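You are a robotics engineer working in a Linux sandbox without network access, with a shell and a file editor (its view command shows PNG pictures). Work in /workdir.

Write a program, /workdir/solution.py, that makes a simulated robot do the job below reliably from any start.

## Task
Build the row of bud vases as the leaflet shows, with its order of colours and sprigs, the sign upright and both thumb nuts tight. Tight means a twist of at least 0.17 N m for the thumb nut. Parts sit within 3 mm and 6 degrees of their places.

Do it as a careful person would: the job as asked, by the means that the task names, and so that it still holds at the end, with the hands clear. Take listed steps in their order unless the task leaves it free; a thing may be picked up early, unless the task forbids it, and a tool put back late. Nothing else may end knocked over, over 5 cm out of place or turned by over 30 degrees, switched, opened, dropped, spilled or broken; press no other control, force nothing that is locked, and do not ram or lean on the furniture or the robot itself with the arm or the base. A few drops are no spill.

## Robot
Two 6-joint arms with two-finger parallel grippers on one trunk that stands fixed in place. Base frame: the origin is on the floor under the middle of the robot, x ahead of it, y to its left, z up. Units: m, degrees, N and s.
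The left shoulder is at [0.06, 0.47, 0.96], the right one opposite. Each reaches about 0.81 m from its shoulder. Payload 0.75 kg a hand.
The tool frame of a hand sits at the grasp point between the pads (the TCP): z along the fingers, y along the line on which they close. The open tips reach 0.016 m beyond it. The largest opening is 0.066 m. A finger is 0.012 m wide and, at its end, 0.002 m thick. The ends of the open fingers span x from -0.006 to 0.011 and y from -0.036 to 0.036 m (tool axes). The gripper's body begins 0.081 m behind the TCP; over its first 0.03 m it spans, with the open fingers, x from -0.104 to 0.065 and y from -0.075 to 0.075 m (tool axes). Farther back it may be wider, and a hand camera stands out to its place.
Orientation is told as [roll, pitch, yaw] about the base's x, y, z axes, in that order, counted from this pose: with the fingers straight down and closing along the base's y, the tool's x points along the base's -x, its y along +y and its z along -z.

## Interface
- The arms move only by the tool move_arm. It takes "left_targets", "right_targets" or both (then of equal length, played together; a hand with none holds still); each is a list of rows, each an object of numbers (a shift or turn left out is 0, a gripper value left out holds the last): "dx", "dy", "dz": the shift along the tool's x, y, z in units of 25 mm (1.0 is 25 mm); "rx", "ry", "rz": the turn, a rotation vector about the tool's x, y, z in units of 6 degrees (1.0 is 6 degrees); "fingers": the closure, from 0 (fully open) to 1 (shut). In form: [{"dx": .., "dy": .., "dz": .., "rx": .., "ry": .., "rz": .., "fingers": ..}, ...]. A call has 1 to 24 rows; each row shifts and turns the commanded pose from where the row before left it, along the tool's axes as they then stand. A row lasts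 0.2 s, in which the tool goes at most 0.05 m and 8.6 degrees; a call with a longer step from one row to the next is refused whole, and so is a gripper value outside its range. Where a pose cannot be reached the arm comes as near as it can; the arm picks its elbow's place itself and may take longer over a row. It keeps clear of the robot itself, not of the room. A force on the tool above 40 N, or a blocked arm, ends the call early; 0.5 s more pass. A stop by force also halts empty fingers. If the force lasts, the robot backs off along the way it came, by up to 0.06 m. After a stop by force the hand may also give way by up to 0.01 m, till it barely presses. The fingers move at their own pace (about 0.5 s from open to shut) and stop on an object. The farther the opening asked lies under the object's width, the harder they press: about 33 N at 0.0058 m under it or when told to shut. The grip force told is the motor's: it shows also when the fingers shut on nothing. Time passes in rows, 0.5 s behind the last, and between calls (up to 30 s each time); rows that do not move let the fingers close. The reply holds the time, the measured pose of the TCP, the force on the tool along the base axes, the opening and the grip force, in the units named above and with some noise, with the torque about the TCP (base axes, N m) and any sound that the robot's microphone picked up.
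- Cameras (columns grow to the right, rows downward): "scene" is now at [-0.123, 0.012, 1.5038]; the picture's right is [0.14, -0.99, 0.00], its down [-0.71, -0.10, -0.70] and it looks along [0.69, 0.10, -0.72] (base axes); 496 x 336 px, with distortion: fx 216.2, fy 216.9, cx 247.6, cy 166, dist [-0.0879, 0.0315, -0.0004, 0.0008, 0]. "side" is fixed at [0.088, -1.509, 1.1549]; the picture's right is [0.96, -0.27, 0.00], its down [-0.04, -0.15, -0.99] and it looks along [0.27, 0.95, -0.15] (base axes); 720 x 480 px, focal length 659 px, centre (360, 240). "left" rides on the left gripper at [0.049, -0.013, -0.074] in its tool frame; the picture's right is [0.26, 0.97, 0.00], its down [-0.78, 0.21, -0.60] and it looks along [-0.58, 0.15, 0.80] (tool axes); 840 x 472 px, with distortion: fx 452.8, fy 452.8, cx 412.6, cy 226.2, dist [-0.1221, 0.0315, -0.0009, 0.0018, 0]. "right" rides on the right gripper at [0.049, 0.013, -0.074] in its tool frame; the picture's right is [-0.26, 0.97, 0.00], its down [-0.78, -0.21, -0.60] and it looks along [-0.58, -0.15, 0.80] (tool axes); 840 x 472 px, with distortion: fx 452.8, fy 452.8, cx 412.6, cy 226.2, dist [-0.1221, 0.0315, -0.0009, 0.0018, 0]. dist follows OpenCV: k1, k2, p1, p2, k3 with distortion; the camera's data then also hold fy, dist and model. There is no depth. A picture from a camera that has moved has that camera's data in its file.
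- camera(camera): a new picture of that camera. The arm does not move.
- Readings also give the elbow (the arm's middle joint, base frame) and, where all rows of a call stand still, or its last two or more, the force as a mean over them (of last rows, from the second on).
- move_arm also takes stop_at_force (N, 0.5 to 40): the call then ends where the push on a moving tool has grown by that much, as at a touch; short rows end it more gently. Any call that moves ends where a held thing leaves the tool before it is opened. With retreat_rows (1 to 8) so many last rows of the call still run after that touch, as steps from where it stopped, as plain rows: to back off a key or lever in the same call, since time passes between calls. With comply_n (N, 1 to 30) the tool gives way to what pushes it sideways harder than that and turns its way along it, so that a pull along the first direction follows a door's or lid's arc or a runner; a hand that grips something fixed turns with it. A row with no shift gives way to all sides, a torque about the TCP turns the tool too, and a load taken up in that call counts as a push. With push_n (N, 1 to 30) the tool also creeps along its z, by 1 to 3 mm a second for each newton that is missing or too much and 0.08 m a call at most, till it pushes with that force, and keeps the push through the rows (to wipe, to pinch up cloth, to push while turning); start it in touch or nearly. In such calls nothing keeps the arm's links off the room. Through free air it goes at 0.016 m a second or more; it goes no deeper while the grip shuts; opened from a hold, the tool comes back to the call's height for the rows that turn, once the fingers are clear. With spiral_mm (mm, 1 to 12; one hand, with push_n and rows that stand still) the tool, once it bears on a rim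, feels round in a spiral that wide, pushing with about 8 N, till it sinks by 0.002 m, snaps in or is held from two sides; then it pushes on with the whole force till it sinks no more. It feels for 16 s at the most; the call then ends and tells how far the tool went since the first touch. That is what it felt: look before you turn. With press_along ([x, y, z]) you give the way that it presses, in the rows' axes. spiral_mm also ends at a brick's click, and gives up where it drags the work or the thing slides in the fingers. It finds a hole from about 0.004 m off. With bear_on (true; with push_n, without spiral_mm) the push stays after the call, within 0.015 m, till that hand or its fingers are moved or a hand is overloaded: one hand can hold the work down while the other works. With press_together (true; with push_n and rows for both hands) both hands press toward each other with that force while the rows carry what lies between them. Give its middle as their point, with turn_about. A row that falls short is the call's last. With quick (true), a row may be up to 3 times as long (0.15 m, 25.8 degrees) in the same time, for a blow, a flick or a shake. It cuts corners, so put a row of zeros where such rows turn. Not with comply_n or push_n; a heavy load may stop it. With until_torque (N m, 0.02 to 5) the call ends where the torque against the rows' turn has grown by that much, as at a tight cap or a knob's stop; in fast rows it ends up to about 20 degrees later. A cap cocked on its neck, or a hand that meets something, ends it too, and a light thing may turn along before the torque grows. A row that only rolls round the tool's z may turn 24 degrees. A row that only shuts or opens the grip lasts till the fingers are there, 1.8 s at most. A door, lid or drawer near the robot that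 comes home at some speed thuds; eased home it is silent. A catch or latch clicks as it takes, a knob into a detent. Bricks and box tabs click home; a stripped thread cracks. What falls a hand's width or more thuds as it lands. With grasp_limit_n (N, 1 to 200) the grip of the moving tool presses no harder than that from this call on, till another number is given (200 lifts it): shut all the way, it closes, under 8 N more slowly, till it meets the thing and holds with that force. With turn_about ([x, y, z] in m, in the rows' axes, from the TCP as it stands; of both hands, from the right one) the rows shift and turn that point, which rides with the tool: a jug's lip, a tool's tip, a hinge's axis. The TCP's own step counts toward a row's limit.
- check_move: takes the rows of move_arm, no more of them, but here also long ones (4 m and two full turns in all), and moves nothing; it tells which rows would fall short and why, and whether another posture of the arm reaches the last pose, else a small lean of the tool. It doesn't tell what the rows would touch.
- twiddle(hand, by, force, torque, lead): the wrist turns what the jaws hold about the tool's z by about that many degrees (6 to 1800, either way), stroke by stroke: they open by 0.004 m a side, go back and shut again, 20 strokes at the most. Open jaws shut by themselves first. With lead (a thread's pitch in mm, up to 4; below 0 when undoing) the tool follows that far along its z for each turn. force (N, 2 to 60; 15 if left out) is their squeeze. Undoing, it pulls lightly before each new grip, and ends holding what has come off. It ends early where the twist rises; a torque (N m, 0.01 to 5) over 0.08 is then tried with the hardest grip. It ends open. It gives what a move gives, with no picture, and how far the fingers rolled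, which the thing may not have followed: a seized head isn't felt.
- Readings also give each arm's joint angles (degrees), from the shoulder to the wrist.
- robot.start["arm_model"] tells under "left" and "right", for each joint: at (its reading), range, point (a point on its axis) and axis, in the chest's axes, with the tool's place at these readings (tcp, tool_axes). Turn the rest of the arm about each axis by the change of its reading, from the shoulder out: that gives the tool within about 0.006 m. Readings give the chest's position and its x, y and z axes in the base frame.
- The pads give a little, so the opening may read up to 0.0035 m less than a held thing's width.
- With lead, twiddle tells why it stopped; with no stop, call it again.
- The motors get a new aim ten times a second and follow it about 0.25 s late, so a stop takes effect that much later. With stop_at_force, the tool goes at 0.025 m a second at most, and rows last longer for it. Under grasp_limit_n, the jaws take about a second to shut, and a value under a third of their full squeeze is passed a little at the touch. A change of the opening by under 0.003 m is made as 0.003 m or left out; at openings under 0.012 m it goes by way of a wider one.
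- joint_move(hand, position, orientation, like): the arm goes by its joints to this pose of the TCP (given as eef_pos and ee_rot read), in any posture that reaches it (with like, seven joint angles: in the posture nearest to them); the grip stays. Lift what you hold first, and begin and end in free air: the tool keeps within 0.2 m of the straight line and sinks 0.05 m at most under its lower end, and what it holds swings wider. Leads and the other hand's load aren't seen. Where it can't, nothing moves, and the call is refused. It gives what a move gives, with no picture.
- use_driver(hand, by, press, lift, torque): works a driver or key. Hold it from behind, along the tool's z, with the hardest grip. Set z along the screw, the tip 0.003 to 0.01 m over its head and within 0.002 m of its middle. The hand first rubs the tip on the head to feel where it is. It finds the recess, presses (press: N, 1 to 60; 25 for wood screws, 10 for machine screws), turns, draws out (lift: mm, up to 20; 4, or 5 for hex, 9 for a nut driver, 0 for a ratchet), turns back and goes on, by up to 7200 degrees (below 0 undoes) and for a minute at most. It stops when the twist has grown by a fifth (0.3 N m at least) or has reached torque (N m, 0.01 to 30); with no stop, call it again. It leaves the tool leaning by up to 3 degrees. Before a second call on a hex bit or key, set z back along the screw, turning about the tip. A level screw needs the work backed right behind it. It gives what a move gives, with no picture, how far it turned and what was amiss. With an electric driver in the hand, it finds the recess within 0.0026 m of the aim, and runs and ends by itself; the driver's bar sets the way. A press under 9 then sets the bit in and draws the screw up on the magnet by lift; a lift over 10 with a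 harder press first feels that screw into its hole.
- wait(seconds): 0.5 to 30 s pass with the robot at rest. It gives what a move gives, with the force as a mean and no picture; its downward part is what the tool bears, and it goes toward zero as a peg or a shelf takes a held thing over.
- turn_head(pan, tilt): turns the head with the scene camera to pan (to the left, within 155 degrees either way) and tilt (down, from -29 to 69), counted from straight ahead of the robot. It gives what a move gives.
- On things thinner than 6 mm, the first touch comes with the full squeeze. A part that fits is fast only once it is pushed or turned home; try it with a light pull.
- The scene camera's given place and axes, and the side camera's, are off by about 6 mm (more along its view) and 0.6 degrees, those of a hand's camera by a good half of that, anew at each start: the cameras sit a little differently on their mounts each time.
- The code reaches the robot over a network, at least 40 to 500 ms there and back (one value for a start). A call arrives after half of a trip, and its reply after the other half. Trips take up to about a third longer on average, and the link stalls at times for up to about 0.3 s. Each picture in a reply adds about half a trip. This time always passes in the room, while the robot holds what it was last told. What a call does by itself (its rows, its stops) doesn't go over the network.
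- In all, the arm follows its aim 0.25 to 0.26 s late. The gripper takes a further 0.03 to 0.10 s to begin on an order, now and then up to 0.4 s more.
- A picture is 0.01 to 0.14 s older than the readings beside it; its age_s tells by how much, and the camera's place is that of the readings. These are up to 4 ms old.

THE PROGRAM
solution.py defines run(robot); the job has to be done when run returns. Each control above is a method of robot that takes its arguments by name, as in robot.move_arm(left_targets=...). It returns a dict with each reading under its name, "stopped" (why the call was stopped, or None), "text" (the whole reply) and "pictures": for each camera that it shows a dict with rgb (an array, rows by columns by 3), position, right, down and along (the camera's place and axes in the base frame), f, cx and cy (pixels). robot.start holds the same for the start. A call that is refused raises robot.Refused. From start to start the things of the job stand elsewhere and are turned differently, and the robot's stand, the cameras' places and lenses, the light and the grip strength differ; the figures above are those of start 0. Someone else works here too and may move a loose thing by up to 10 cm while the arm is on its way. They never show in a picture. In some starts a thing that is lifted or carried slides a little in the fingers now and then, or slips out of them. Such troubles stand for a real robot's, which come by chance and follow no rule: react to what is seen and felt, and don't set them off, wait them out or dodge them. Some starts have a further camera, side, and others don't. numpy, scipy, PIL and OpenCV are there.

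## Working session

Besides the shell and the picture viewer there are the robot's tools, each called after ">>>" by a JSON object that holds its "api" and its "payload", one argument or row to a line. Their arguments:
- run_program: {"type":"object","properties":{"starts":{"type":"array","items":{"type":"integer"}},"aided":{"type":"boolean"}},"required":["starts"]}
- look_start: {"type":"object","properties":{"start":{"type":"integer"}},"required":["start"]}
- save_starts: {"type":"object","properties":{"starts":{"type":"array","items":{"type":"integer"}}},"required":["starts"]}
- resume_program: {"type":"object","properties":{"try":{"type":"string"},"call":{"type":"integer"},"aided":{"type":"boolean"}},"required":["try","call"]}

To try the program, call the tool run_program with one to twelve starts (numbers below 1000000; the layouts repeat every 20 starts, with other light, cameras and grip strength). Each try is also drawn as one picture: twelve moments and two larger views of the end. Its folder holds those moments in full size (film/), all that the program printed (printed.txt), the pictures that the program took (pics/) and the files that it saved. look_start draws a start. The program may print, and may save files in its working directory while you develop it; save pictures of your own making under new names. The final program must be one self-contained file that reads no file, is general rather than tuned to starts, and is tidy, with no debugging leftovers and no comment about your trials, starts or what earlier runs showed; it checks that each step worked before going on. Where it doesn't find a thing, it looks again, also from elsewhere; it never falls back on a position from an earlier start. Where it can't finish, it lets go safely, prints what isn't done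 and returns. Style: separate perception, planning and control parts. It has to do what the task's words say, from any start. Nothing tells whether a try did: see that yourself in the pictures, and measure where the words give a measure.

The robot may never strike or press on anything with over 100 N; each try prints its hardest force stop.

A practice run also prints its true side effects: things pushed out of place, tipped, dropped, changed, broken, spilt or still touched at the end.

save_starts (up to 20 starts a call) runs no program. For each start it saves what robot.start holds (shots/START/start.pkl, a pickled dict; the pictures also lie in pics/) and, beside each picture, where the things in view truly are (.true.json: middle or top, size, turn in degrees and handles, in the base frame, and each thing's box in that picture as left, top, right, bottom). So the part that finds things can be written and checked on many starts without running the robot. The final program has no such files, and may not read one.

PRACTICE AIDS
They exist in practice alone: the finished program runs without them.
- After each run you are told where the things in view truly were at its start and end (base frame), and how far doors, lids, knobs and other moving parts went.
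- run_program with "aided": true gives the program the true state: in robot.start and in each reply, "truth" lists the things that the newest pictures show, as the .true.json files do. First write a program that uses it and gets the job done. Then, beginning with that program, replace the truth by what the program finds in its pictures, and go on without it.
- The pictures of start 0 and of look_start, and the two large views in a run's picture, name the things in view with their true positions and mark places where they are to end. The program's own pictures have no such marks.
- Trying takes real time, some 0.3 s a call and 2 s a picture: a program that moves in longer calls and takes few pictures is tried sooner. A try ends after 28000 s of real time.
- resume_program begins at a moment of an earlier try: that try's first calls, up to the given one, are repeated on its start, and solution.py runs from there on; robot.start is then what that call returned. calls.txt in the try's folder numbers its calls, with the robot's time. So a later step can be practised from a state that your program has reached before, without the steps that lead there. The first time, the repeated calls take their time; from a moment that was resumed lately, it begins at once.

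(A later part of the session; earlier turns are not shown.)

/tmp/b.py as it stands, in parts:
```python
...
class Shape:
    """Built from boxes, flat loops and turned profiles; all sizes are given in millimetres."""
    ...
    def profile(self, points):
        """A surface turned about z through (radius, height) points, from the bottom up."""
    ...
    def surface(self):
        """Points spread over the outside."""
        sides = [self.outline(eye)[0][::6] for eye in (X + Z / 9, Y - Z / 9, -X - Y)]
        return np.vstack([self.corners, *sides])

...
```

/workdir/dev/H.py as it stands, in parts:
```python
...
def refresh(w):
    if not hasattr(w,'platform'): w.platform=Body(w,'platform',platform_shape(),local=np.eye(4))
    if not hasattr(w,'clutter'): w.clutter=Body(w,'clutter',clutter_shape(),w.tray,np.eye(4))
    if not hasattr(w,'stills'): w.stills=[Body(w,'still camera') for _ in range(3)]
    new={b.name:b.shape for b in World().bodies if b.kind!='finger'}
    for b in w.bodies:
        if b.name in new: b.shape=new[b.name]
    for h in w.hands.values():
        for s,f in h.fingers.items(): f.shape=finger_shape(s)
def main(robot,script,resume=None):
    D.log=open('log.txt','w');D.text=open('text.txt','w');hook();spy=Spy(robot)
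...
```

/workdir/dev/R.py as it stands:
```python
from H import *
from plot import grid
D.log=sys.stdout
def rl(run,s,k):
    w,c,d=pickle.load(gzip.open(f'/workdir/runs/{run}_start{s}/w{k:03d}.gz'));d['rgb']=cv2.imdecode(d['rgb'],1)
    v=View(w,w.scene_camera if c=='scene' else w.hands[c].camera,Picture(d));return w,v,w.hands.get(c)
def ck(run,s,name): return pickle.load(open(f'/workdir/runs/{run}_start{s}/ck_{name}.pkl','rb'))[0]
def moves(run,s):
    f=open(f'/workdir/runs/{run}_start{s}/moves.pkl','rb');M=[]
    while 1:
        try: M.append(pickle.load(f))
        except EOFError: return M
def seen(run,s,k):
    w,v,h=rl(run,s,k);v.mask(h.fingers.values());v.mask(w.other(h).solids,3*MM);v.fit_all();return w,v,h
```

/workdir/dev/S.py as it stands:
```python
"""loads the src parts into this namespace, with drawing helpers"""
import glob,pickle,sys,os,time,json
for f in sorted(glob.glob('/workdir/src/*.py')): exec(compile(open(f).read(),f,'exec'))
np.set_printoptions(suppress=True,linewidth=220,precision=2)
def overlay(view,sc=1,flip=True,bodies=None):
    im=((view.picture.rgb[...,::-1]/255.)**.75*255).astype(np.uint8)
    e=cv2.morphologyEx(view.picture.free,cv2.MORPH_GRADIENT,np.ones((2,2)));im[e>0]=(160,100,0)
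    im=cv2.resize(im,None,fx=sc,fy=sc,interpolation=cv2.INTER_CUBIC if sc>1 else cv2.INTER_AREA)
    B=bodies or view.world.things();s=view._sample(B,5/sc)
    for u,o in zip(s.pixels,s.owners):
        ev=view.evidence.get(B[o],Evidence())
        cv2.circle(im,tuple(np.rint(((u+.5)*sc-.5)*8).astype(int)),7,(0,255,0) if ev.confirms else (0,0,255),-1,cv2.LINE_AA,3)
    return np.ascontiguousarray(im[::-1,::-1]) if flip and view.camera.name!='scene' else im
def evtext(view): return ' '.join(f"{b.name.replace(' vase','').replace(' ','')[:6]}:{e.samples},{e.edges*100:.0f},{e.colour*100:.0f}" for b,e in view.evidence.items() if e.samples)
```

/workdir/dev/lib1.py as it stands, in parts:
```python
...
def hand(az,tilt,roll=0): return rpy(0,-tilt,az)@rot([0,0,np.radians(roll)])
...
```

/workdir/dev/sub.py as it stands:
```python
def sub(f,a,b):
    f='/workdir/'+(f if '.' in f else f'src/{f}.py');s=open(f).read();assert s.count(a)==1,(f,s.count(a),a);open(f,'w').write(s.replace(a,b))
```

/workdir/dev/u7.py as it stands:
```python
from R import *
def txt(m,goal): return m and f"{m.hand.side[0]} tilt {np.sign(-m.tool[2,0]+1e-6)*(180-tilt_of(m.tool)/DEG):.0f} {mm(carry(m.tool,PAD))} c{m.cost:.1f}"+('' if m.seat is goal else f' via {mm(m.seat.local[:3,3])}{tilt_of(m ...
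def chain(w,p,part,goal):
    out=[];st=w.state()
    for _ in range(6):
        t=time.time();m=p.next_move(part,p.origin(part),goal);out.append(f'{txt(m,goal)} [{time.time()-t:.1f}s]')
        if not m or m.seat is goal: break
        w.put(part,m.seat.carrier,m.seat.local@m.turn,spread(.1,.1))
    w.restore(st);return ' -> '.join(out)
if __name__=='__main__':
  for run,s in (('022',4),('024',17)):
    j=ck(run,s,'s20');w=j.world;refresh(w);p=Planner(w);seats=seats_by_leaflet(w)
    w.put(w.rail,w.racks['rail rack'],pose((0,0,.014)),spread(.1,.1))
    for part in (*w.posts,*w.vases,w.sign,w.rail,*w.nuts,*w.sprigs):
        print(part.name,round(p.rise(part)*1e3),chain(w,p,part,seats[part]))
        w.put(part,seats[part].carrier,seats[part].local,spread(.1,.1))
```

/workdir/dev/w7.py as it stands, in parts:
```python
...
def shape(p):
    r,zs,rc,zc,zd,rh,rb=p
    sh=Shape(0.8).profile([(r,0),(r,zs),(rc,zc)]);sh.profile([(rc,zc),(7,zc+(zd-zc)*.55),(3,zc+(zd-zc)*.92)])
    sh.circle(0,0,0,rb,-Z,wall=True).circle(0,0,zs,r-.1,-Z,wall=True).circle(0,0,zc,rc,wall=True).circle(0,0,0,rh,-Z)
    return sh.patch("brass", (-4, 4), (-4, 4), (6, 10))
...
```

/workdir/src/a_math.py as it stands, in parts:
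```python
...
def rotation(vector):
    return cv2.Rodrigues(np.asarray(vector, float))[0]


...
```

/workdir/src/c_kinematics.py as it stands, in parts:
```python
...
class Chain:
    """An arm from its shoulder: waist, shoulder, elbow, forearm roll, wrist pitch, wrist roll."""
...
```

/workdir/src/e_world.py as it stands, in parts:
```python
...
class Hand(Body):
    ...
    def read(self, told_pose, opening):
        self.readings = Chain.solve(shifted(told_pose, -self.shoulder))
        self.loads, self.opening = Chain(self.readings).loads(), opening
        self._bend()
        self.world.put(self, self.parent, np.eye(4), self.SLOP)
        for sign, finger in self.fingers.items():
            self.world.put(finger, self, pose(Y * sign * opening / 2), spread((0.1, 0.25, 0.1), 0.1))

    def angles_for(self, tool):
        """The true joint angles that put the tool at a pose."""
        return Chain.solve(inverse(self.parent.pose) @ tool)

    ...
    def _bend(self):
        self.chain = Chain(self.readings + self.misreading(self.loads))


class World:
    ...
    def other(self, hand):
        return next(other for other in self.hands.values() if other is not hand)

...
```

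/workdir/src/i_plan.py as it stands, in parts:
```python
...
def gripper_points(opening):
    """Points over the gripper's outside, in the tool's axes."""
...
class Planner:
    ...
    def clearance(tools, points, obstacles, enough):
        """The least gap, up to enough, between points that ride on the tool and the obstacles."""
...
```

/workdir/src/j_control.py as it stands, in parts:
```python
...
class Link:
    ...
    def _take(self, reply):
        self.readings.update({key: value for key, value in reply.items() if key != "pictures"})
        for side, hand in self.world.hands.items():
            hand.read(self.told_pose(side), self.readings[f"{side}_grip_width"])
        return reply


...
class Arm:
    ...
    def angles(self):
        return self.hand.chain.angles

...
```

```bash
cd /workdir && cat src/l_handler.py src/n_job.py; grep -E '^(719|720|721|723) ' runs/034_start157/text.txt | cut -c1-900; grep -E '^(703|704) ' runs/034_start160/text.txt | cut -c1-700
```

```text
# =====================================================================================
# Skills: picking parts up and setting them in their seats
# =====================================================================================

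class Handler:
    def __init__(self, scout):
        self.scout, self.world = scout, scout.world
        self.planner, self.eyes = scout.planner, scout.eyes
        self.move, self.origin = None, None

    @property
    def arm(self):
        return self.scout.arms[self.move.hand]

    def place(self, part, seat):
        if part.held or not seat.holds(part):
            self.bring(part, seat)
            self.release(part)

    def bring(self, part, seat):
        """Takes a part into a seat, by way of the table where no one grip will do, and holds on."""
        if not part.held:
            self.put_back()
        for _ in range(6):
            if not part.held:
                self._fetch(part, seat)
            self._insert(part)
            if self.move.seat is seat:
                return
            self.release(part)
        raise Setback(f"the {part.name} cannot be taken to its place")

    def release(self, part):
        """Lets go, draws the hand back and sees that the part stays."""
        arm, seat = self.arm, self.move.seat
        self.let_go(part)
        arm.slide(backed(arm.hand.pose, APPROACH))
        if part.kind == "sprig":
            self.world.unsettle(part, spread((2, 2, 0), (5, 5, 0)), part.at(0, 0, 60))
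        view = self.eyes.track(arm.hand)
        seen = view.refit(part, (sliding(3, 3), spread(2, 2), spread(6, 5)), pose(part.position), 0.08)
        log("   released", d6(difference(part.pose, seat.pose @ self.move.turn)), ev(view, part))
        if HANDLING[part.kind].slim or not (seen and seat.holds(part)):
            view = self._second_view()
            self.scout.require(view, *([] if seen and view.evidence[part].samples < 25 else [part]))
            log("   second", d6(difference(part.pose, seat.pose @ self.move.turn)), ev(view, part))
        if seat.depth and not seat.holds(part):
            part.located = False
            raise Setback(f"the {part.name} did not stay in its place")

    def let_go(self, part):
        seat, home = self.move.seat, self.move.seat.local @ self.move.turn
        self.arm.set_fingers((HANDLING[part.kind].openings[1] + self.move.hold.wider) * MM)
        if not seat.depth:
            home[:2, 3] = carry(inverse(seat.carrier.pose), part.position)[:2]
        doubt = spread((0.8, 0.8, 0.3), (0.5, 0.5 + abs(seat.lean) / DEG / 2, 1))
        self.world.put(part, seat.carrier, home, doubt)

    def recover(self):
        """After a setback: notes what has left the fingers, and raises the hands clear."""
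        for hand, arm in self.scout.arms.items():
            part = self.world.held_by(hand)
            if part and not self._feels(part):
                self._lose(part)
            elif part and self.move.seat.binds and max(self.move.seat.misses(part)) < 3.5 * MM:
                self.let_go(part)
            part = self.world.held_by(hand)
            if not part and hand.opening < 0.01:
                arm.set_fingers(0.012)
            if self.planner.room(hand, [hand.pose], 0.01) < 0.01:
                arm.slide(shifted(hand.pose, Z * self.planner.rise(part)) if part
                          else backed(hand.pose, APPROACH))

    def put_back(self):
        """Empties the hands."""
        for part in filter(None, map(self.world.held_by, self.scout.arms)):
            self._replan(part, self.origin)
            try:
                self._insert(part)
            except Setback:
                if not self._feels(part) or self.move.seat.misses(part)[1] > 0.01:
                    raise
                self._lower(part, 0)
            self.release(part)

    def wiggle(self, part, aside, radius, force):
        tool = self._above(part, self.move.seat.misses(part)[0] - MM, aside)
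        path, reach = [], np.abs(HANDLING[part.kind].feet).max() * MM
        for angle in np.linspace(0, 4 * np.pi, 13)[1:]:
            turn = 0.7 * np.sin(1.5 * angle) / reach if reach else 0
            step = np.array([np.cos(angle), np.sin(angle), 0, 0, 0, turn]) * np.sin(angle / 4)
            path.append(self.arm.hand.angles_for(displaced(tool, step * radius)))
        self.arm.follow(path, push=-Z * force)

    def _fetch(self, part, seat):
        try:
            # From where the hand takes the sign, its camera sees only the sign's edge.
            if part is self.world.sign and not self.scout.examine(part):
                raise Setback("the sign is not where it was")
            self.origin = self.planner.origin(part)
            move = self.planner.next_move(part, self.origin, seat)
            if move is None:
                raise Setback(f"there is no way to grip the {part.name}")
            self.move = move
            log(part.name, move.hand.side, "tilt", round(180 - tilt_of(move.tool) / DEG), mm(carry(move.tool, PAD)), mm(part.position), "" if move.seat is seat else "via table")
            self._close_in(part)
            self._grasp(part)
        except Setback:
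            part.located = False
            raise
        self._lift(part)

    def _close_in(self, part):
        arm, expected = self.scout.use(self.move.hand), part.local @ self.move.tool
        arm.travel(backed(part.pose @ self.move.tool, APPROACH),
                   opening=max(self.move.opening, 0.04))
        view = self.eyes.track(arm.hand)
        if part is self.world.sign:
            self.scout.require(view)
            return
        if view.evidence[part].edges < 0.6:
            view.refit(part, rockings(part), pose(part.position), 0.15)
        self.scout.require(view, part)
        if length(difference(part.local @ self.move.tool, expected)[:3]) > 6 * MM:
            log("   MOVED", d6(difference(part.local @ self.move.tool, expected)))
            raise Setback(f"the {part.name} is not quite where it was")

    def _grasp(self, part):
        arm, tool, handling = self.arm, self.move.tool, HANDLING[part.kind]
        if self.move.opening < 0.033:
            arm.set_fingers(self.move.opening)
            arm.slide(backed(part.pose @ tool, 0.015))
        arm.slide(part.pose @ tool)
        self.scout.require(self.eyes.look(arm.hand))
        arm.settle(part.pose @ tool, 0.9 * MM)
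        arm.set_fingers(handling.shut * MM, handling.force)
        if not self._feels(part):
            log("   opening", arm.hand.opening)
            arm.set_fingers(max(self.move.opening, arm.hand.opening + 0.008))
            raise Setback(f"the fingers did not close on the {part.name}")

    def _lift(self, part):
        hand = self.move.hand
        self.world.put(part, hand, inverse(hand.pose) @ part.pose, spread(0.7, (0.7, 1, 1.5)),
                       hand.pose @ pose(PAD))
        self._check_hold(part)
        upward = part.pose[:3, 2] if tilt_of(part.pose) < 10 * DEG else Z
        self.arm.slide(shifted(hand.pose, (self.origin.depth + HOVER) * upward), 0.006)
        self._check_hold(part)
        self._allow_for_slip(part)

    def _feels(self, part):
        handling, opening = HANDLING[part.kind], self.move.hand.opening / MM - self.move.hold.wider
        blocked = opening > handling.shut + 0.7 or self.arm.squeeze > 2
        return blocked and max(handling.shut, handling.width - 8) < opening < handling.width + 2.5

    def _lose(self, part):
        """A part that has slipped out is first looked for in the seat that it was over, if any."""
        tray = self.world.tray
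        place = tray, inverse(tray.pose) @ part.pose
        for seat, turn in ((self.origin, np.eye(4)), (self.move.seat, self.move.turn)):
            if seat.misses(part)[1] < 8 * MM:
                place = seat.carrier, seat.local @ turn
        self.world.put(part, *place, np.zeros(6))
        part.located = False

    def _check_hold(self, part, second_view=None):
        """Sees how a part lies in the fingers now."""
        hand = part.parent
        if not self._feels(part):
            raise Setback(f"the {part.name} has left the fingers")
        pad = hand.pose @ pose(PAD)
        self.world.unsettle(part, spread(0.2, 0.2), pad)
        view = second_view or self.eyes.track(hand)
        if second_view or not HANDLING[part.kind].slim:
            view.refit(part, (spread((2, 0.3, 2), (1, 3, 1)), spread((6, 0.5, 6), (2, 10, 2))), pad)
        log("   hold", hand.opening, d6(difference(part.local @ self.move.tool @ pose(PAD), pose(PAD))), ev(view, part, self.move.seat.carrier))
        return view

    def _allow_for_slip(self, part):
        """Plans anew for a part that has slid or swung in the fingers; tells whether it had to."""
        slip = difference(inverse(part.local) @ pose(PAD), self.move.tool @ pose(PAD))
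        swung = length(slip[3:]) > 8 * DEG
        if slip[2] > HANDLING[part.kind].play * MM or (swung and self.move.seat.binds):
            return self._replan(part, self.origin)
        return swung and self._replan(part, self.move.seat, self.origin)

    def _replan(self, part, *seats):
        move = self.planner.set_down(part, self.move.hold, seats)
        log("REPLAN", move and (move.seat is self.move.seat, move.seat is self.origin))
        self.move = move or self.move
        return move is not None

    def _second_view(self, swing=0):
        """The seat's mouth as the other hand sees it."""
        mouth = self.move.seat.pose[:3, 3] + Z * (self.move.seat.depth + 0.01)
        return self.scout.view(self.world.other(self.move.hand), mouth, 0.24, swing, 25)

    def _check_aim(self, part):
        """Makes sure of both the held part and its seat, if need be with the other hand's camera."""
        carrier, view = self.move.seat.carrier, self._check_hold(part)
        seat_seen = view.evidence[carrier].confirms or carrier not in self.world.parts
        part_seen = view.evidence[part].confirms and not HANDLING[part.kind].slim
        if not (seat_seen and part_seen):
            self.world.unsettle(part, spread((0.7, 0.3, 0.7), (0.7, 1.8, 0.7)),
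                                part.parent.pose @ pose(PAD))
            views = (self._check_hold(part, self._second_view(swing)) for swing in (0, 30, -30))
            sure = part_seen or not self.move.seat.depth
            view = next((view for view in views if sure or view.evidence[part].confirms), None)
            if view is None:
                self._replan(part, *({self.origin} - {self.move.seat}))
                raise Setback(f"the {part.name} is not seen in the fingers")
        self.scout.require(view, *([] if seat_seen else [carrier]))

    def _hover(self, part):
        for _ in range(3):
            self.scout.use(self.move.hand).travel(self._above(part, self.move.seat.depth + HOVER))
            self._check_aim(part)
            if not self._allow_for_slip(part):
                return
        raise Setback(f"the {part.name} keeps shifting in the fingers")

    def _insert(self, part):
        arm, feet = self.arm, np.array(HANDLING[part.kind].feet) * MM
        self._hover(part)
        for attempt in range(8):
            seat = self.move.seat
            aside = rotation(Z * attempt * 2.4) @ X * 0.5 * MM * np.sqrt(max(attempt - 1, 0))
            arm.settle(self._above(part, seat.depth + 3 * MM, aside), min(seat.slack / 2.7, 2 * MM),
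                       carry(part.local, feet))
            if self._lower(part, aside) and seat.force:
                arm.press(seat.force)
            self.world.unsettle(self.world.base, sliding(0.5, 0.2))
            self._check_hold(part, self._second_view() if part is self.world.sign else None)
            log("   in", mm(seat.misses(part)))
            if seat.binds or (seat.holds(part) and seat.misses(part)[0] < seat.slack):
                return
            arm.slide(self._above(part, seat.depth + 6 * MM), 5 * MM, push=np.zeros(3))
            self._check_aim(part)
            if self._allow_for_slip(part):
                self._hover(part)
        self._replan(part, self.origin)
        raise Setback(f"the {part.name} did not enter its place")

    def _above(self, part, height, aside=0):
        """The tool pose that has a held part so far above its place."""
        return shifted(self.move.seat.entry @ self.move.turn, Z * height + aside) @ inverse(part.local)

    def _lower(self, part, aside):
        """Goes down in short strides, and wiggles where the part catches; tells if it got home."""
        seat, stalls = self.move.seat, 0
        while (height := seat.misses(part)[0]) > 1.8 * MM and stalls < 2:
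            log("   at", mm(seat.misses(part)))
            clear = 12 * MM < height < seat.depth - 12 * MM
            stride = min(0.03, height - 7 * MM) if clear else 5.5 * MM
            goal = max(height - stride, -MM)
            self.arm.slide(self._above(part, goal, aside), stride / 2.5, push=np.zeros(3))
            if seat.misses(part)[0] > max(goal + 2 * MM + stride / 10, 1.8 * MM):
                log("   wiggle", mm(seat.misses(part)))
                self.wiggle(part, aside, (1.3 + 0.7 * stalls) * MM, min(2 + stalls, seat.force))
            stalls = stalls + 1 if seat.misses(part)[0] > height - MM else 0
        return stalls < 2
# =====================================================================================
# The job
# =====================================================================================

class Job:
    ATTEMPTS = 9

    def __init__(self, robot):
        self.world = world = World()
        link, planner = Link(robot, world), Planner(world)
        arms = {hand: Arm(link, planner, hand) for hand in world.hands.values()}
        self.scout = Scout(link, world, planner, arms)
        self.handler = Handler(self.scout)
        self.seats = seats_by_leaflet(world)
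        self.steps = list(self._steps())

    def run(self):
        try:
            while self.steps and self._carry_out(*self.steps[0]):
                del self.steps[0]
                checkpoint(f"s{len(self.steps)}")
        finally:
            self._stand_clear()
            print("NOT DONE: " + "; ".join(text for text, _ in self.steps) if self.steps else "done")

    def _steps(self):
        """The leaflet's steps in their order, each with a text and an action."""
        world = self.world

        def placing(*parts):
            for k, part in enumerate(parts):
                yield f"place the {part.name}", partial(self._place, parts[:k + 1])

        left, right = (NutTurner(self.handler, nut, self.seats[nut]) for nut in world.nuts)
        yield "find the kit", self.scout.survey
        yield from placing(*world.posts, *world.vases, world.sign, world.rail)
        yield "start the left nut", left.start
        yield "start the right nut", right.start
        yield "tighten the right nut", right.tighten
        yield "tighten the left nut", left.tighten
        yield from placing(*world.sprigs)
        yield "check the whole", self._inspect

    def _carry_out(self, text, action):
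        self.scout.cleared.clear()
        for attempt in range(self.ATTEMPTS):
            try:
                if attempt:
                    self.handler.recover()
                if self.world.tray.located:
                    self.scout.find_lost()
                action()
                return True
            except Setback as setback:
                print(f"{text}: {setback}")
                log("SETBACK", text, setback, D.calls)
                checkpoint(f"x{D.calls}")
        return False

    def _place(self, parts):
        """Places those of the parts that are not, or no longer, in their seats."""
        for part in parts:
            self.handler.place(part, self.seats[part])

    def _inspect(self):
        for y in (90, -90):
            target = self.world.base.at(0, y, 80)[:3, 3]
            self.scout.require(self.scout.view(self.scout.nearest_hand(target), target, 0.3, 0, 15))
        log("final", *[f"{part.kind}{mm(seat.misses(part))}" for part, seat in self.seats.items()])
        astray = [part for part, seat in self.seats.items() if not seat.holds(part)]
        self._place([part for part in astray if part.kind in ("sign", "sprig")])
        if astray:
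            raise Setback("out of place: " + ", ".join(part.name for part in astray))

    def _stand_clear(self):
        parking = [partial(self.scout.park, hand) for hand in self.scout.arms]
        for action in (self.handler.recover, self.handler.put_back, *parking):
            try:
                action()
            except Setback as setback:
                print(f"standing clear: {setback}")


def run(robot):
    Job(robot).run()
719 move_arm clock: 1745.8 | left_eef_pos: [0.4254, 0.1964, 1.2249] | left_ee_rot: [8.2, -41.6, -24.9] | left_force: [-2.6, 4.3, -2.4] | left_wrist_torque: [0.16, 0.04, 0.0] | left_grip_width: 0.066 | left_grasp_force: 0.0 | left_joint angles: [46.2, 0.2, 0.0, 67.7, -22.5, 76.2, 22.6] | left_elbow: [0.1021, 0.4259, 1.2601] | right_eef_pos: [0.4424, -0.0581, 0.9893] | right_ee_rot: [-1.9, -49.7, -19.1] | right_force: [-0.5, -1.6, 1.4] | right_wrist_torque: [-0.07, 0.02, 0.03] | right_grip_width: 0.0034 | right_grasp_force: 7.9 | right_joint angles: [62.8, 37.3, 0.0, 61.1, -50.3, 80.3, 91.1] | right_elbow: [0.165, -0.2661, 1.1619] | left joints allow a turn about the tool's z of: [190.0, -150.0] | chest position: [-0.0, -0.0002, 0.96] | chest axes: [[1.0, 0.0, 0.0], [0.0, 1.0, 0.0], [0.0, 0.0, 1.0]] | head pan, tilt: [0.0, 47.9]
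720 move_arm clock: 1750.9 | left_eef_pos: [0.3125, 0.0098, 1.1706] | left_ee_rot: [-3.3, -60.2, -38.2] | left_force: [2.7, -9.2, 7.9] | left_wrist_torque: [-0.03, 0.09, 0.02] | left_grip_width: 0.0658 | left_grasp_force: 0.0 | left_joint angles: [70.2, 1.3, 0.0, 86.6, -38.1, 41.8, 47.1] | left_elbow: [0.0821, 0.4079, 1.2591] | left hand out of reach, approached as far as the arm can: row 22 (row 22: the arm would meet the other arm; short by 0.008 m and 0.0 degrees) | right_eef_pos: [0.4423, -0.058, 0.987] | right_ee_rot: [-2.3, -49.6, -18.7] | right_force: [-0.7, -1.0, 1.7] | right_wrist_torque: [-0.08, 0.04, 0.05] | right_grip_width: 0.0034 | right_grasp_force: 7.0 | right_joint angles: [62.8, 37.6, 0.0, 61.1, -50.3, 80.2, 91.1] | right_elbow: [0.165, -0.265, 1.162] | left joints allow a turn about the tool's z of: [0.0, -70.0] | the right forearm leant on something, up to 4 N | chest
721 move_arm clock: 1751.8 | left_eef_pos: [0.3125, 0.0099, 1.1704] | left_ee_rot: [-3.3, -60.2, -38.2] | left_force: [3.1, -7.9, 6.5] | left_wrist_torque: [-0.04, 0.06, 0.04] | left_grip_width: 0.0658 | left_grasp_force: 0.1 | left_joint angles: [70.2, 1.3, 0.0, 86.7, -38.1, 41.8, 47.1] | left_elbow: [0.0821, 0.4079, 1.2591] | left hand out of reach, approached as far as the arm can: row 1 (row 1: the arm would meet the other arm; short by 0.015 m and 0.0 degrees) | right_eef_pos: [0.4422, -0.058, 0.9867] | right_ee_rot: [-2.3, -49.6, -18.7] | right_force: [0.4, -0.7, 0.6] | right_wrist_torque: [-0.06, 0.0, -0.02] | right_grip_width: 0.0034 | right_grasp_force: 7.7 | right_joint angles: [62.8, 37.6, 0.0, 61.1, -50.3, 80.2, 91.1] | right_elbow: [0.1651, -0.2649, 1.1611] | left joints allow a turn about the tool's z of: [0.0, -70.0] | the right forearm leant on something, up to 4 N | ches
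723 move_arm clock: 1754.7 | left_eef_pos: [0.3003, 0.0334, 1.3777] | left_ee_rot: [-4.1, -64.3, -35.9] | left_force: [0.9, 2.1, -0.2] | left_wrist_torque: [0.0, 0.16, 0.01] | left_grip_width: 0.066 | left_grasp_force: 0.1 | left_joint angles: [72.1, 21.6, 0.0, 12.9, -28.3, 85.5, 19.3] | left_elbow: [0.1112, 0.3119, 1.2169] | left hand out of reach, approached as far as the arm can: row 1 (row 1: the arm is stretched; short by 0.044 m and 1.0 degrees) | right_eef_pos: [0.4415, -0.0577, 0.9861] | right_ee_rot: [-2.4, -49.6, -18.6] | right_force: [-0.5, 0.4, 0.3] | right_wrist_torque: [-0.1, 0.02, 0.04] | right_grip_width: 0.0034 | right_grasp_force: 7.5 | right_joint angles: [62.9, 37.6, 0.0, 61.1, -50.3, 80.2, 91.1] | right_elbow: [0.1651, -0.2649, 1.1611] | left joints allow a turn about the tool's z of: [190.0, -150.0] | chest position: [-0.0, -0.0002, 0.96] | chest axes: [[1.0, 0.0, 0
703 move_arm clock: 1563.7 | left_eef_pos: [0.3404, 0.0178, 1.1597] | left_ee_rot: [4.4, -56.7, -41.1] | left_force: [4.7, -9.0, 5.2] | left_wrist_torque: [0.07, 0.1, 0.02] | left_grip_width: 0.0657 | left_grasp_force: 0.1 | left_joint angles: [67.8, 4.6, 0.0, 82.5, -37.2, 47.1, 43.3] | left_elbow: [0.092, 0.393, 1.2539] | left hand out of reach, approached as far as the arm can: row 19 (row 19: the arm would meet the other arm; short by 0.01 m and 0.0 degrees) | right_eef_pos: [0.4632, -0.0507, 0.9919] | right_ee_rot: [-1.0, -52.1, -19.4] | right_force: [-2.3, -5.6, -0.1] | right_wrist_torque: [0.07, 0.07, 0.13] | right_grip_width: 0.0036 | right_grasp_force: 7.2 | right_joint angles: [61.7
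704 move_arm clock: 1564.4 | left_eef_pos: [0.3405, 0.0179, 1.1597] | left_ee_rot: [4.4, -56.7, -41.1] | left_force: [4.0, -9.4, 5.7] | left_wrist_torque: [0.05, 0.12, 0.04] | left_grip_width: 0.0657 | left_grasp_force: 0.1 | left_joint angles: [67.8, 4.6, 0.0, 82.6, -37.2, 47.0, 43.3] | left_elbow: [0.092, 0.393, 1.2539] | left hand out of reach, approached as far as the arm can: row 1 (row 1: the arm would meet the other arm; short by 0.014 m and 0.0 degrees) | right_eef_pos: [0.4632, -0.0507, 0.9918] | right_ee_rot: [-1.1, -52.1, -19.4] | right_force: [-2.8, -4.9, 0.6] | right_wrist_torque: [0.05, 0.06, 0.11] | right_grip_width: 0.0036 | right_grasp_force: 7.9 | right_joint angles: [61.7,
```

```bash
cd /workdir; for r in 030 031 033 034; do echo "== $r"; cat runs/${r}_start*/text.txt | grep -oE '(the (left|right) [a-z ]* leant on [a-z ]*|row [0-9]+: [^;]*;)' | sed -E 's/row [0-9]+: //' | sort | uniq -c; done; grep -lE 'leant on|would meet' runs/03[034]*/text.txt; cat src/c_kinematics.py src/e_world.py
```

```text
== 030
== 031
      1 joint 2 at its end (1 is at the shoulder);
== 033
== 034
      1 joint 2 at its end (1 is at the shoulder);
     10 the arm is stretched;
     12 the arm would meet the other arm;
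      2 the right forearm leant on something
runs/034_start157/text.txt
runs/034_start160/text.txt
runs/034_start161/text.txt
# =====================================================================================
# The robot's build
# =====================================================================================

SIDES = {"left": 1, "right": -1}
SHOULDER = np.array([0.06, 0.47, 0.96])
FULL_OPENING = 0.066
HAND_CAMERA_PLACE = np.array([0.049, -0.013, -0.074])
HAND_CAMERA_DOWN = np.array([-0.7757, 0.2054, -0.5968])
HAND_CAMERA_ALONG = np.array([-0.5770, 0.1528, 0.8023])
# Least and greatest corners, in mm along the tool's axes: slide, camera, bracket and wrist.
GRIPPER_BLOCKS = (((-28, -75, -100), (20, 75, -73)), ((20, -24, -92), (63, 24, -70)),
                  ((-104, -25, -135), (-35, 25, -85)), ((-35, -30, -230), (28, 30, -100)))


def hand_camera_mount(side):
    mirror = (1, SIDES[side], 1)
    along = unit(HAND_CAMERA_ALONG * mirror)
    right = unit(np.cross(HAND_CAMERA_DOWN * mirror, along))
    return pose(HAND_CAMERA_PLACE * mirror, np.c_[right, np.cross(along, right), along])


def finger_sections(sign):
    """Corners of a finger's tip, root, knuckle and heel in mm, y counted from its pad."""
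    sections = [[(-1.1, 0, 16), (9, 0, 16), (9, 1.6, 16), (-1.1, 1.6, 16)],
                [(-19.2, 4.9, -36), (18.8, 5.6, -36), (18.8, 26, -36), (-19.2, 23, -36)],
                [(-27, 6, -46), (27, 6, -46), (27, 27.5, -46), (-27, 27.5, -46)],
                [(-25, 7, -70), (25, 7, -70), (25, 27.5, -70), (-25, 27.5, -70)]]
    return np.array(sections) * (1, sign, 1)


def finger_shape(sign):
    tip, root, knuckle, heel = finger_sections(sign)
    faces = unit(np.cross(root - tip, np.roll(root, -1, axis=0) - tip)) * sign
    shape = Shape(0.7).hull([*tip, *root]).hull([*root, *knuckle, *heel])
    for k in range(4):
        shape.line(tip[k], tip[k] + 0.85 * (root[k] - tip[k]), faces[k], faces[k - 1])
    return shape.line(tip[0], tip[1], faces[0], Z)


def gripper_shape():
    shape = Shape()
    for low, high in GRIPPER_BLOCKS:
        shape.hull(lattice(*zip(low, high)))
    return shape


def platform_shape():
    shape = Shape().box(-60, 0, 480, 1300, 760, 840, ())
    for y in (-470, 470):
        shape.box(60, y, 170, 170, 840, 1000, ())
    return shape


class Chain:
    """An arm from its shoulder: waist, shoulder, elbow, forearm roll, wrist pitch, wrist roll."""

    AXES = (Z, Y, Y, Z, Y, Z)
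    LINKS = np.array([(0, 0, 0), (0.05955, 0, 0.3), (0, 0, 0.2), (0, 0, 0.1),
                      (0, 0, 0.1048), (0, 0, 0.095)])
    WEIGHTS = ((1, 0.5, 9.8), (2, 1.0, 7.8), (5, 0.0, 8.8))  # link, share of its length, newtons

    def __init__(self, angles):
        self.angles = np.array(angles, float)
        turn, self.axes, self.joints = np.eye(3), np.zeros((6, 3)), np.zeros((7, 3))
        for k, (axis, link) in enumerate(zip(self.AXES, self.LINKS)):
            self.axes[k] = turn @ axis
            turn = turn @ rotation(axis * angles[k])
            self.joints[k + 1] = self.joints[k] + turn @ link
        self.tool = pose(self.joints[6], turn)

    def jacobian(self, point):
        return np.c_[np.cross(self.axes, point - self.joints[:6]), self.axes].T

    def loads(self):
        """The torque of the arm's own weight on each joint."""
        torques = np.zeros(6)
        for link, share, weight in self.WEIGHTS:
            place = self.joints[link] * (1 - share) + self.joints[link + 1] * share
            torques[:link + 1] -= weight * self.jacobian(place)[2, :link + 1]
        return torques

    @classmethod
    def solve(cls, tool):
        """Joint angles for a tool pose; out of reach, those of the stretched arm."""
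        upper, fore, hand = (length(cls.LINKS[part].sum(0)) for part in np.s_[:2, 2:4, 4:])
        crook = np.arctan2(cls.LINKS[1, 0], cls.LINKS[1, 2])
        wrist = tool[:3, 3] - hand * tool[:3, 2]
        waist = np.arctan2(wrist[1], wrist[0])
        bend = np.arccos(np.clip((wrist @ wrist - upper ** 2 - fore ** 2) / (2 * upper * fore), -1, 1))
        lean = (np.arctan2(length(wrist[:2]), wrist[2])
                - np.arctan2(fore * np.sin(bend), upper + fore * np.cos(bend)))
        rest = (rotation(Z * waist) @ rotation(Y * (lean + bend))).T @ tool[:3, :3]
        return np.array([waist, lean - crook, bend + crook, np.arctan2(rest[1, 2], rest[0, 2]),
                         np.arccos(np.clip(rest[2, 2], -1, 1)), np.arctan2(rest[2, 1], -rest[2, 0])])


# =====================================================================================
# World model: the poses of the robot's and the kit's parts, with one joint covariance
# =====================================================================================

class Body:
    """A rigid thing with an uncertain pose, given in the axes of the body that carries it."""

    def __init__(self, world, name, shape=None, parent=None, local=None, doubt=np.zeros(6)):
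        self.world, self.name, self.shape, self.parent = world, name, shape, parent
        self.located = local is not None
        self.local = np.eye(4) if local is None else local
        self.slots = world.allocate(doubt)
        world.bodies.append(self)

    @property
    def pose(self):
        return self.local if self.parent is None else self.parent.pose @ self.local

    @property
    def kind(self):
        return self.name.split()[-1]

    @property
    def position(self):
        return self.pose[:3, 3]

    @property
    def middle(self):
        return carry(self.pose, self.shape.middle)

    @property
    def held(self):
        return isinstance(self.parent, Hand)

    @property
    def known(self):
        return self.located and (self.parent is None or self.parent.known)

    def at(self, x, y, z):
        """The pose of a point given in millimetres in this body's axes."""
        return self.pose @ pose(np.array([x, y, z]) * MM)

    def rides_on(self, other):
        return self is other or (self.parent is not None and self.parent.rides_on(other))

    def twists(self):
        """How this body moves with each number of the world's state."""
        result = np.zeros((6, len(self.world.covariance)))
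        result[:, self.slots] = twist_map(self.pose)
        return result if self.parent is None else result + self.parent.twists()

    def state(self):
        return self.parent, self.local, self.located

    def restore(self, state):
        self.parent, self.local, self.located = state

    def correct(self, change):
        step = change[self.slots]
        self.local = self.local @ pose(step[:3], rotation(step[3:]))


class Hand(Body):
    """The true tool frame: the joint readings, corrected for zero offsets and flex under load."""

    OFFSET_DOUBT = np.array([1.5, 0.8, 0.8, 3.0, 3.0, 3.0]) * DEG
    FLEX_DOUBT = np.array([0, 0.1, 0.1, 0.2, 0.2, 0]) * DEG
    SLOP = spread(0.25, 0.06)

    def __init__(self, world, side):
        self.side = side
        self.shoulder = SHOULDER * (1, SIDES[side], 1)
        stand = Body(world, f"{side} stand", local=pose(self.shoulder), doubt=spread(6, (0.5, 0.5, 0)))
        super().__init__(world, f"{side} hand", gripper_shape(), stand, np.eye(4), self.SLOP)
        self.error_slots = world.allocate(np.r_[self.OFFSET_DOUBT, self.FLEX_DOUBT])
        self.errors = np.zeros(12)
        self.readings, self.loads, self.opening = np.zeros(6), np.zeros(6), FULL_OPENING
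        self.chain = Chain(self.readings)
        self.camera = Body(world, side, None, self, hand_camera_mount(side), spread(3, 0.3))
        self.fingers = {sign: Body(world, f"{side} finger", finger_shape(sign), self, np.eye(4))
                        for sign in (1, -1)}

    @property
    def pose(self):
        return self.parent.pose @ self.chain.tool @ self.local

    @property
    def solids(self):
        return [self, *self.fingers.values()]

    def read(self, told_pose, opening):
        self.readings = Chain.solve(shifted(told_pose, -self.shoulder))
        self.loads, self.opening = Chain(self.readings).loads(), opening
        self._bend()
        self.world.put(self, self.parent, np.eye(4), self.SLOP)
        for sign, finger in self.fingers.items():
            self.world.put(finger, self, pose(Y * sign * opening / 2), spread((0.1, 0.25, 0.1), 0.1))

    def angles_for(self, tool):
        """The true joint angles that put the tool at a pose."""
        return Chain.solve(inverse(self.parent.pose) @ tool)

    def tool_at(self, angles):
        return self.parent.pose @ Chain(angles).tool

    def misreading(self, loads):
        return self.errors[:6] + self.errors[6:] * loads

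    def twists(self):
        result = super().twists()
        joints = twist_map(self.parent.pose) @ self.chain.jacobian(np.zeros(3))
        result[:, self.error_slots] = np.c_[joints, joints * self.loads]
        return result

    def state(self):
        return super().state(), self.errors

    def restore(self, state):
        super().restore(state[0])
        self.errors = state[1]
        self._bend()

    def correct(self, change):
        super().correct(change)
        self.errors = self.errors + change[self.error_slots]
        self._bend()

    def _bend(self):
        self.chain = Chain(self.readings + self.misreading(self.loads))


class World:
    def __init__(self):
        self.bodies, self.covariance = [], np.zeros((0, 0))
        self.hands = {side: Hand(self, side) for side in SIDES}
        self.platform = Body(self, "platform", platform_shape(), local=np.eye(4))
        self.head = Body(self, "head", local=np.eye(4))
        self.scene_camera = Body(self, "scene", None, self.head, np.eye(4), spread((7, 7, 18), 0.5))
        self.stills = [Body(self, "still camera") for _ in range(3)]
        self.tray = Body(self, "tray", tray_shape())
        self.racks = {name: Body(self, name, shape, self.tray, level_pose(x * MM, y * MM, 0),
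                                 spread((0.3, 0.3, 0.1), (0, 0, 0.1)))
                      for name, (shape, (x, y)) in rack_shapes().items()}
        self.surroundings = Body(self, "surroundings", surroundings_shape(), self.tray, np.eye(4))
        self.clutter = Body(self, "clutter", clutter_shape(), self.tray, np.eye(4))
        self.base = Body(self, "base", base_shape())
        self.rail = Body(self, "rail", rail_shape())
        self.sign = Body(self, "sign", sign_shape())
        self.posts = [Body(self, "post", post_shape()) for _ in SOCKET_YS]
        self.nuts = [Body(self, "nut", nut_shape()) for _ in SOCKET_YS]
        self.vases = [Body(self, f"{colour} vase", vase_shape(colour)) for colour in VASE_COLOURS]
        self.sprigs = [Body(self, f"{kind} sprig", sprig_shape(kind))
                       for kind, seats in SPRIG_SEATS.items() for _ in seats]
        self.parts = [self.base, self.rail, self.sign, *self.posts, *self.nuts, *self.vases,
                      *self.sprigs]

    def things(self):
        """All located bodies other than the robot's."""
        return [body for body in (self.tray, *self.racks.values(), *self.parts) if body.known]

    def riders(self, carrier):
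        """A body and all that it carries."""
        return [body for body in self.things() if body.rides_on(carrier)]

    def lost(self):
        return [part for part in self.parts if not part.located]

    def other(self, hand):
        return next(other for other in self.hands.values() if other is not hand)

    def held_by(self, hand):
        return next((part for part in self.parts if part.located and part.parent is hand), None)

    def top_under(self, places, part):
        """The height at which a part would rest at each place, all in the tray's axes."""
        heights = np.full(len(places), -TRAY_HEIGHT * MM)
        for body in (self.tray, self.base, self.racks["post rack"], self.racks["sprig rack"]):
            if body.known and body.shape.size > 1.1 * part.shape.size:
                local = carry(inverse(body.pose) @ self.tray.pose, places)
                corner = body.shape.corners.max(0)
                heights[(np.abs(local[:, :2]) < corner[:2]).all(1)] = corner[2]
        return heights

    def allocate(self, doubt):
        first = len(self.covariance)
        self.covariance = np.pad(self.covariance, (0, len(doubt)))
        self.covariance[first:, first:] = np.diag(doubt ** 2)
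        return slice(first, first + len(doubt))

    def put(self, body, parent, local, doubt, about=None):
        """Gives a body a new carrier and pose, and forgets what was known of the old one."""
        body.parent, body.local, body.located = parent, local, True
        self.covariance[body.slots] = self.covariance[:, body.slots] = 0
        self.unsettle(body, doubt, about)

    def unsettle(self, body, doubt, about=None):
        """Adds doubt to a body's pose, given in its own axes or in those of the frame about."""
        spans = twist_map(np.eye(4) if about is None else inverse(body.pose) @ about) * doubt
        self.covariance[body.slots, body.slots] += spans @ spans.T

    def doubt(self, body, reference, point):
        """Standard deviations of a point of a body, and of its turn, against a reference body."""
        twists = twist_map(pose(-point)) @ (body.twists() - reference.twists())
        return np.sqrt(np.maximum(np.diag(twists @ self.covariance @ twists.T), 0))

    def own_doubt(self, body):
        """How far a body's points may lie from where its carrier is thought to have them."""
        variances = np.diag(self.covariance)[body.slots]
        return float(np.sqrt(variances[:3].max() + variances[3:].max() * body.shape.size ** 2))

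    def state(self):
        return [body.state() for body in self.bodies], self.covariance.copy()

    def restore(self, state, change=None):
        self.covariance = state[1].copy()
        for body, saved in zip(self.bodies, state[0]):
            body.restore(saved)
            if change is not None:
                body.correct(change)
```

```bash
cd /workdir && ls runs/034_start157/film; python3 -c "
from PIL import Image
im=Image.open('runs/034_start157/film.png');print(im.size)"
```

```text
00_0s.png
01_52s.png
02_107s.png
03_178s.png
04_276s.png
05_448s.png
06_628s.png
07_863s.png
08_1069s.png
09_1323s.png
10_1548s.png
11_1860s.png
(1280, 1000)
```

View /workdir/runs/034_start157/film.png

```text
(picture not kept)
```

```bash
cd /workdir/dev && cat > g4.py <<'E'
from sub import sub
sub('c_kinematics','''def platform_shape():''','''def forearm_shape():
    """From behind the elbow to beyond the wrist."""
    return Shape(4).box(0, 0, 80, 120, -40, 150).profile([(45, 150), (45, 340)])


def platform_shape():''')
sub('c_kinematics','''        turn, self.axes, self.joints = np.eye(3), np.zeros((6, 3)), np.zeros((7, 3))
        for k, (axis, link) in enumerate(zip(self.AXES, self.LINKS)):
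            self.axes[k] = turn @ axis
            turn = turn @ rotation(axis * angles[k])
            self.joints[k + 1] = self.joints[k] + turn @ link
        self.tool = pose(self.joints[6], turn)
''','''        turns, self.axes, self.joints = [np.eye(3)], np.zeros((6, 3)), np.zeros((7, 3))
        for k, (axis, link) in enumerate(zip(self.AXES, self.LINKS)):
            self.axes[k] = turns[-1] @ axis
            turns.append(turns[-1] @ rotation(axis * angles[k]))
            self.joints[k + 1] = self.joints[k] + turns[-1] @ link
        self.forearm, self.tool = pose(self.joints[2], turns[3]), pose(self.joints[6], turns[6])
''')
sub('e_world','''class Hand(Body):''','''class Forearm:
    """A solid that moves with the joints of a hand's arm."""

    def __init__(self, hand):
        self.hand, self.shape = hand, forearm_shape()

    @property
    def pose(self):
        return self.hand.parent.pose @ self.hand.chain.forearm

    def pose_for(self, tool):
        return self.hand.parent.pose @ Chain(self.hand.angles_for(tool)).forearm


class Hand(Body):''')
sub('e_world','''        self.chain = Chain(self.readings)
        self.camera''','''        self.chain, self.forearm = Chain(self.readings), Forearm(self)
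        self.camera''')
sub('e_world','return [self, *self.fingers.values()]','return [self, self.forearm, *self.fingers.values()]')
E
python3 g4.py; python3 - <<'E'
import re
s=open('H.py').read()
s=s.replace("    for h in w.hands.values():\n","    for h in w.hands.values():\n        h.forearm=Forearm(h);h._bend()\n")
open('H.py','w').write(s)
s=open('R.py').read()
s=s.replace("d['rgb']=cv2.imdecode(d['rgb'],1)\n","d['rgb']=cv2.imdecode(d['rgb'],1)\n    for h in w.hands.values(): h.forearm=Forearm(h);h._bend()\n")
open('R.py','w').write(s)
E
cat > y4.py <<'E'
from R import *
import re
def states(run,s):
    for l in open(f'/workdir/runs/{run}_start{s}/text.txt'):
        d={a:eval(b) for a,b in re.findall(r'((?:left|right)_(?:eef_pos|ee_rot|grip_width)): ([^|]*) \|',l)}
        if len(d)==6: yield int(l.split()[0]),d,l
if __name__=='__main__':
 for s in range(152,164):
  j=ck('034',s,'s7');w=j.world;refresh(w);P=j.scout.planner;out=[]
  for c,d,l in states('034',s):
    if d['left_eef_pos'][1]-d['right_eef_pos'][1]>.35: continue
    j.scout.link._take(d);g=[]
    for h in w.hands.values():
        o=w.other(h);g+=[P.clearance([h.pose],gripper_points(h.opening),[o.forearm],.1)]
    g+=[P.clearance([h.forearm.pose],h.forearm.shape.surface(),[o.forearm],.1),P.clearance([h.pose],gripper_points(h.opening),[o,*o.fingers.values()],.1)]
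    out.append((round(min(g)/MM),c,int(np.argmin(g)),'MEET' if 'would meet' in l else ''))
  out.sort();print(s,[o for o in out if o[3]][:4],[o for k,o in enumerate(out) if not o[3] and all(abs(o[1]-p[1])>20 for p in out[:k])][:4])
E
python3 y4.py
```

```text
152 [] [(4, 856, 0, ''), (8, 504, 3, ''), (19, 448, 3, ''), (23, 805, 3, '')]
153 [] [(7, 447, 3, ''), (9, 791, 0, ''), (16, 727, 3, ''), (19, 406, 3, '')]
154 [] [(0, 754, 0, ''), (4, 828, 0, ''), (20, 417, 3, ''), (22, 661, 3, '')]
155 [] [(-1, 883, 0, ''), (13, 482, 3, ''), (21, 839, 3, ''), (22, 428, 3, '')]
156 [] [(5, 854, 3, ''), (9, 505, 3, ''), (17, 315, 3, ''), (20, 474, 0, '')]
157 [(-17, 720, 0, 'MEET'), (-16, 721, 0, 'MEET')] [(15, 468, 3, ''), (19, 412, 3, ''), (22, 645, 3, ''), (27, 684, 3, '')]
158 [] [(-1, 870, 0, ''), (16, 452, 3, ''), (17, 388, 3, ''), (21, 301, 3, '')]
159 [] [(1, 866, 0, ''), (5, 493, 3, ''), (13, 832, 3, ''), (16, 439, 3, '')]
160 [(-18, 703, 0, 'MEET'), (-18, 704, 0, 'MEET'), (-11, 709, 0, 'MEET'), (0, 716, 0, 'MEET')] [(19, 386, 3, ''), (21, 452, 3, ''), (22, 625, 3, ''), (25, 239, 3, '')]
161 [(-17, 780, 0, 'MEET'), (-17, 781, 0, 'MEET')] [(18, 421, 3, ''), (20, 486, 3, ''), (25, 691, 3, ''), (26, 737, 3, '')]
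162 [] [(-5, 883, 0, ''), (4, 974, 3, ''), (9, 347, 3, ''), (14, 558, 3, '')]
163 [] [(-1, 793, 0, ''), (16, 449, 3, ''), (17, 399, 3, ''), (24, 751, 3, '')]
```

```bash
cd /workdir/dev; cat seg.sh; ./seg.sh 034 152 490 512 | cut -c1-150; ./seg.sh 034 153 436 452| cut -c1-150;  ./seg.sh 034 156 838 858| cut -c1-150; grep -n "solids" ../src/*.py; cat x3.py
```

```text
#!/bin/bash
# seg.sh run start firstcall lastcall : log between calls without plain view lines
awk -v a=$3 -v b=$4 'match($0,/#[0-9]+/){c=substr($0,RSTART+1,RLENGTH-1)+0} c>=a&&c<=b' /workdir/runs/$1_start$2/log.txt | awk '/^  v[0-9]+/{v=$1;next} /^==/{next} /None ..stops so far/{next} {print v,$0;v=""}' | sed -E 's/ +/ /g; s/the commanded pose.*//' | cut -c1-${5:-135}
v129 stroke (5.3 0.3) (-0.1 -1.4 20.5) 0.023 rail (12.6 -0.1 88.8)(-0.0 0.2 -0.0)
v130 stroke (4.5 0.3) (0.4 -0.2 19.6) 0.0222 rail (12.3 -0.2 88.8)(-0.0 0.2 -0.0)
v132 gap (3.9 0.2)
v123 stroke (5.9 0.2) (1.6 0.3 19.9) 0.0226 rail (12.9 0.0 88.9)(-0.0 0.2 0.2)
 #447 move_arm stopped in row 19 (right hand): the torque grew by the amount asked; 
v124 stroke (5.9 0.3) (1.1 1.3 18.7) 0.0218 rail (12.7 -0.6 88.9)(-0.0 0.2 0.3)
v189 hold 0.0034 (0.3 0.3 0.3)(-0.0 0.1 -0.2) sprig:69,88,46 vase:0,0,50
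v190 hold 0.0034 (-0.1 0.4 1.0)(-0.0 0.6 -0.3) sprig:84,89,74 vase:56,77,49
 at (89.8 1.7)
 at (82.6 1.1)
 at (75.3 0.8)
 at (45.5 0.8)
 at (16.2 1.2)
 at (7.4 0.5)
v191 hold 0.0034 (-0.1 0.2 1.1)(-0.1 0.7 -0.1) sprig:44,81,24 vase:42,81,50
 in (0.1 1.5)
v192 released (2.6 -0.9 -0.0)(-0.4 -3.2 0.0) sprig:91,77,66
v193 second (-2.4 -0.0 -0.3)(0.6 3.3 0.0) sprig:33,76,73
 flower sprig right tilt 62 (0.2 -1.0 108.0) (571.0 -235.1 746.6) 
../src/b_shape.py:2:# Shapes: the edges that a thing shows, and the solids with which it hides other things
../src/b_shape.py:122:        """Which points lie behind the solids, grown by margin, as seen from the eye."""
../src/b_shape.py:144:        """About how far each point lies outside the solids; below zero inside."""
../src/e_world.py:102:    def solids(self):
../src/h_eyes.py:27:        view.mask(self.world.other(hand).solids, 3 * MM)
../src/i_plan.py:214:        obstacles = self.obstacles(hand) + self.world.other(hand).solids
from u7 import *
for run,s in (('025',4),('030',121)):
    j=ck(run,s,'s21');w=j.world;refresh(w);p=Planner(w);seats=seats_by_leaflet(w);t=time.time()
    for part in (*w.posts,*w.vases,w.sign,w.rail,*w.nuts,*w.sprigs):
        import re
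        print(part.name,re.sub(r' \[.*?\]','',chain(w,p,part,seats[part])).replace('-0.0','0.0'))
        w.put(part,seats[part].carrier,seats[part].local,spread(.1,.1))
    print(round(time.time()-t),file=sys.stderr)
```

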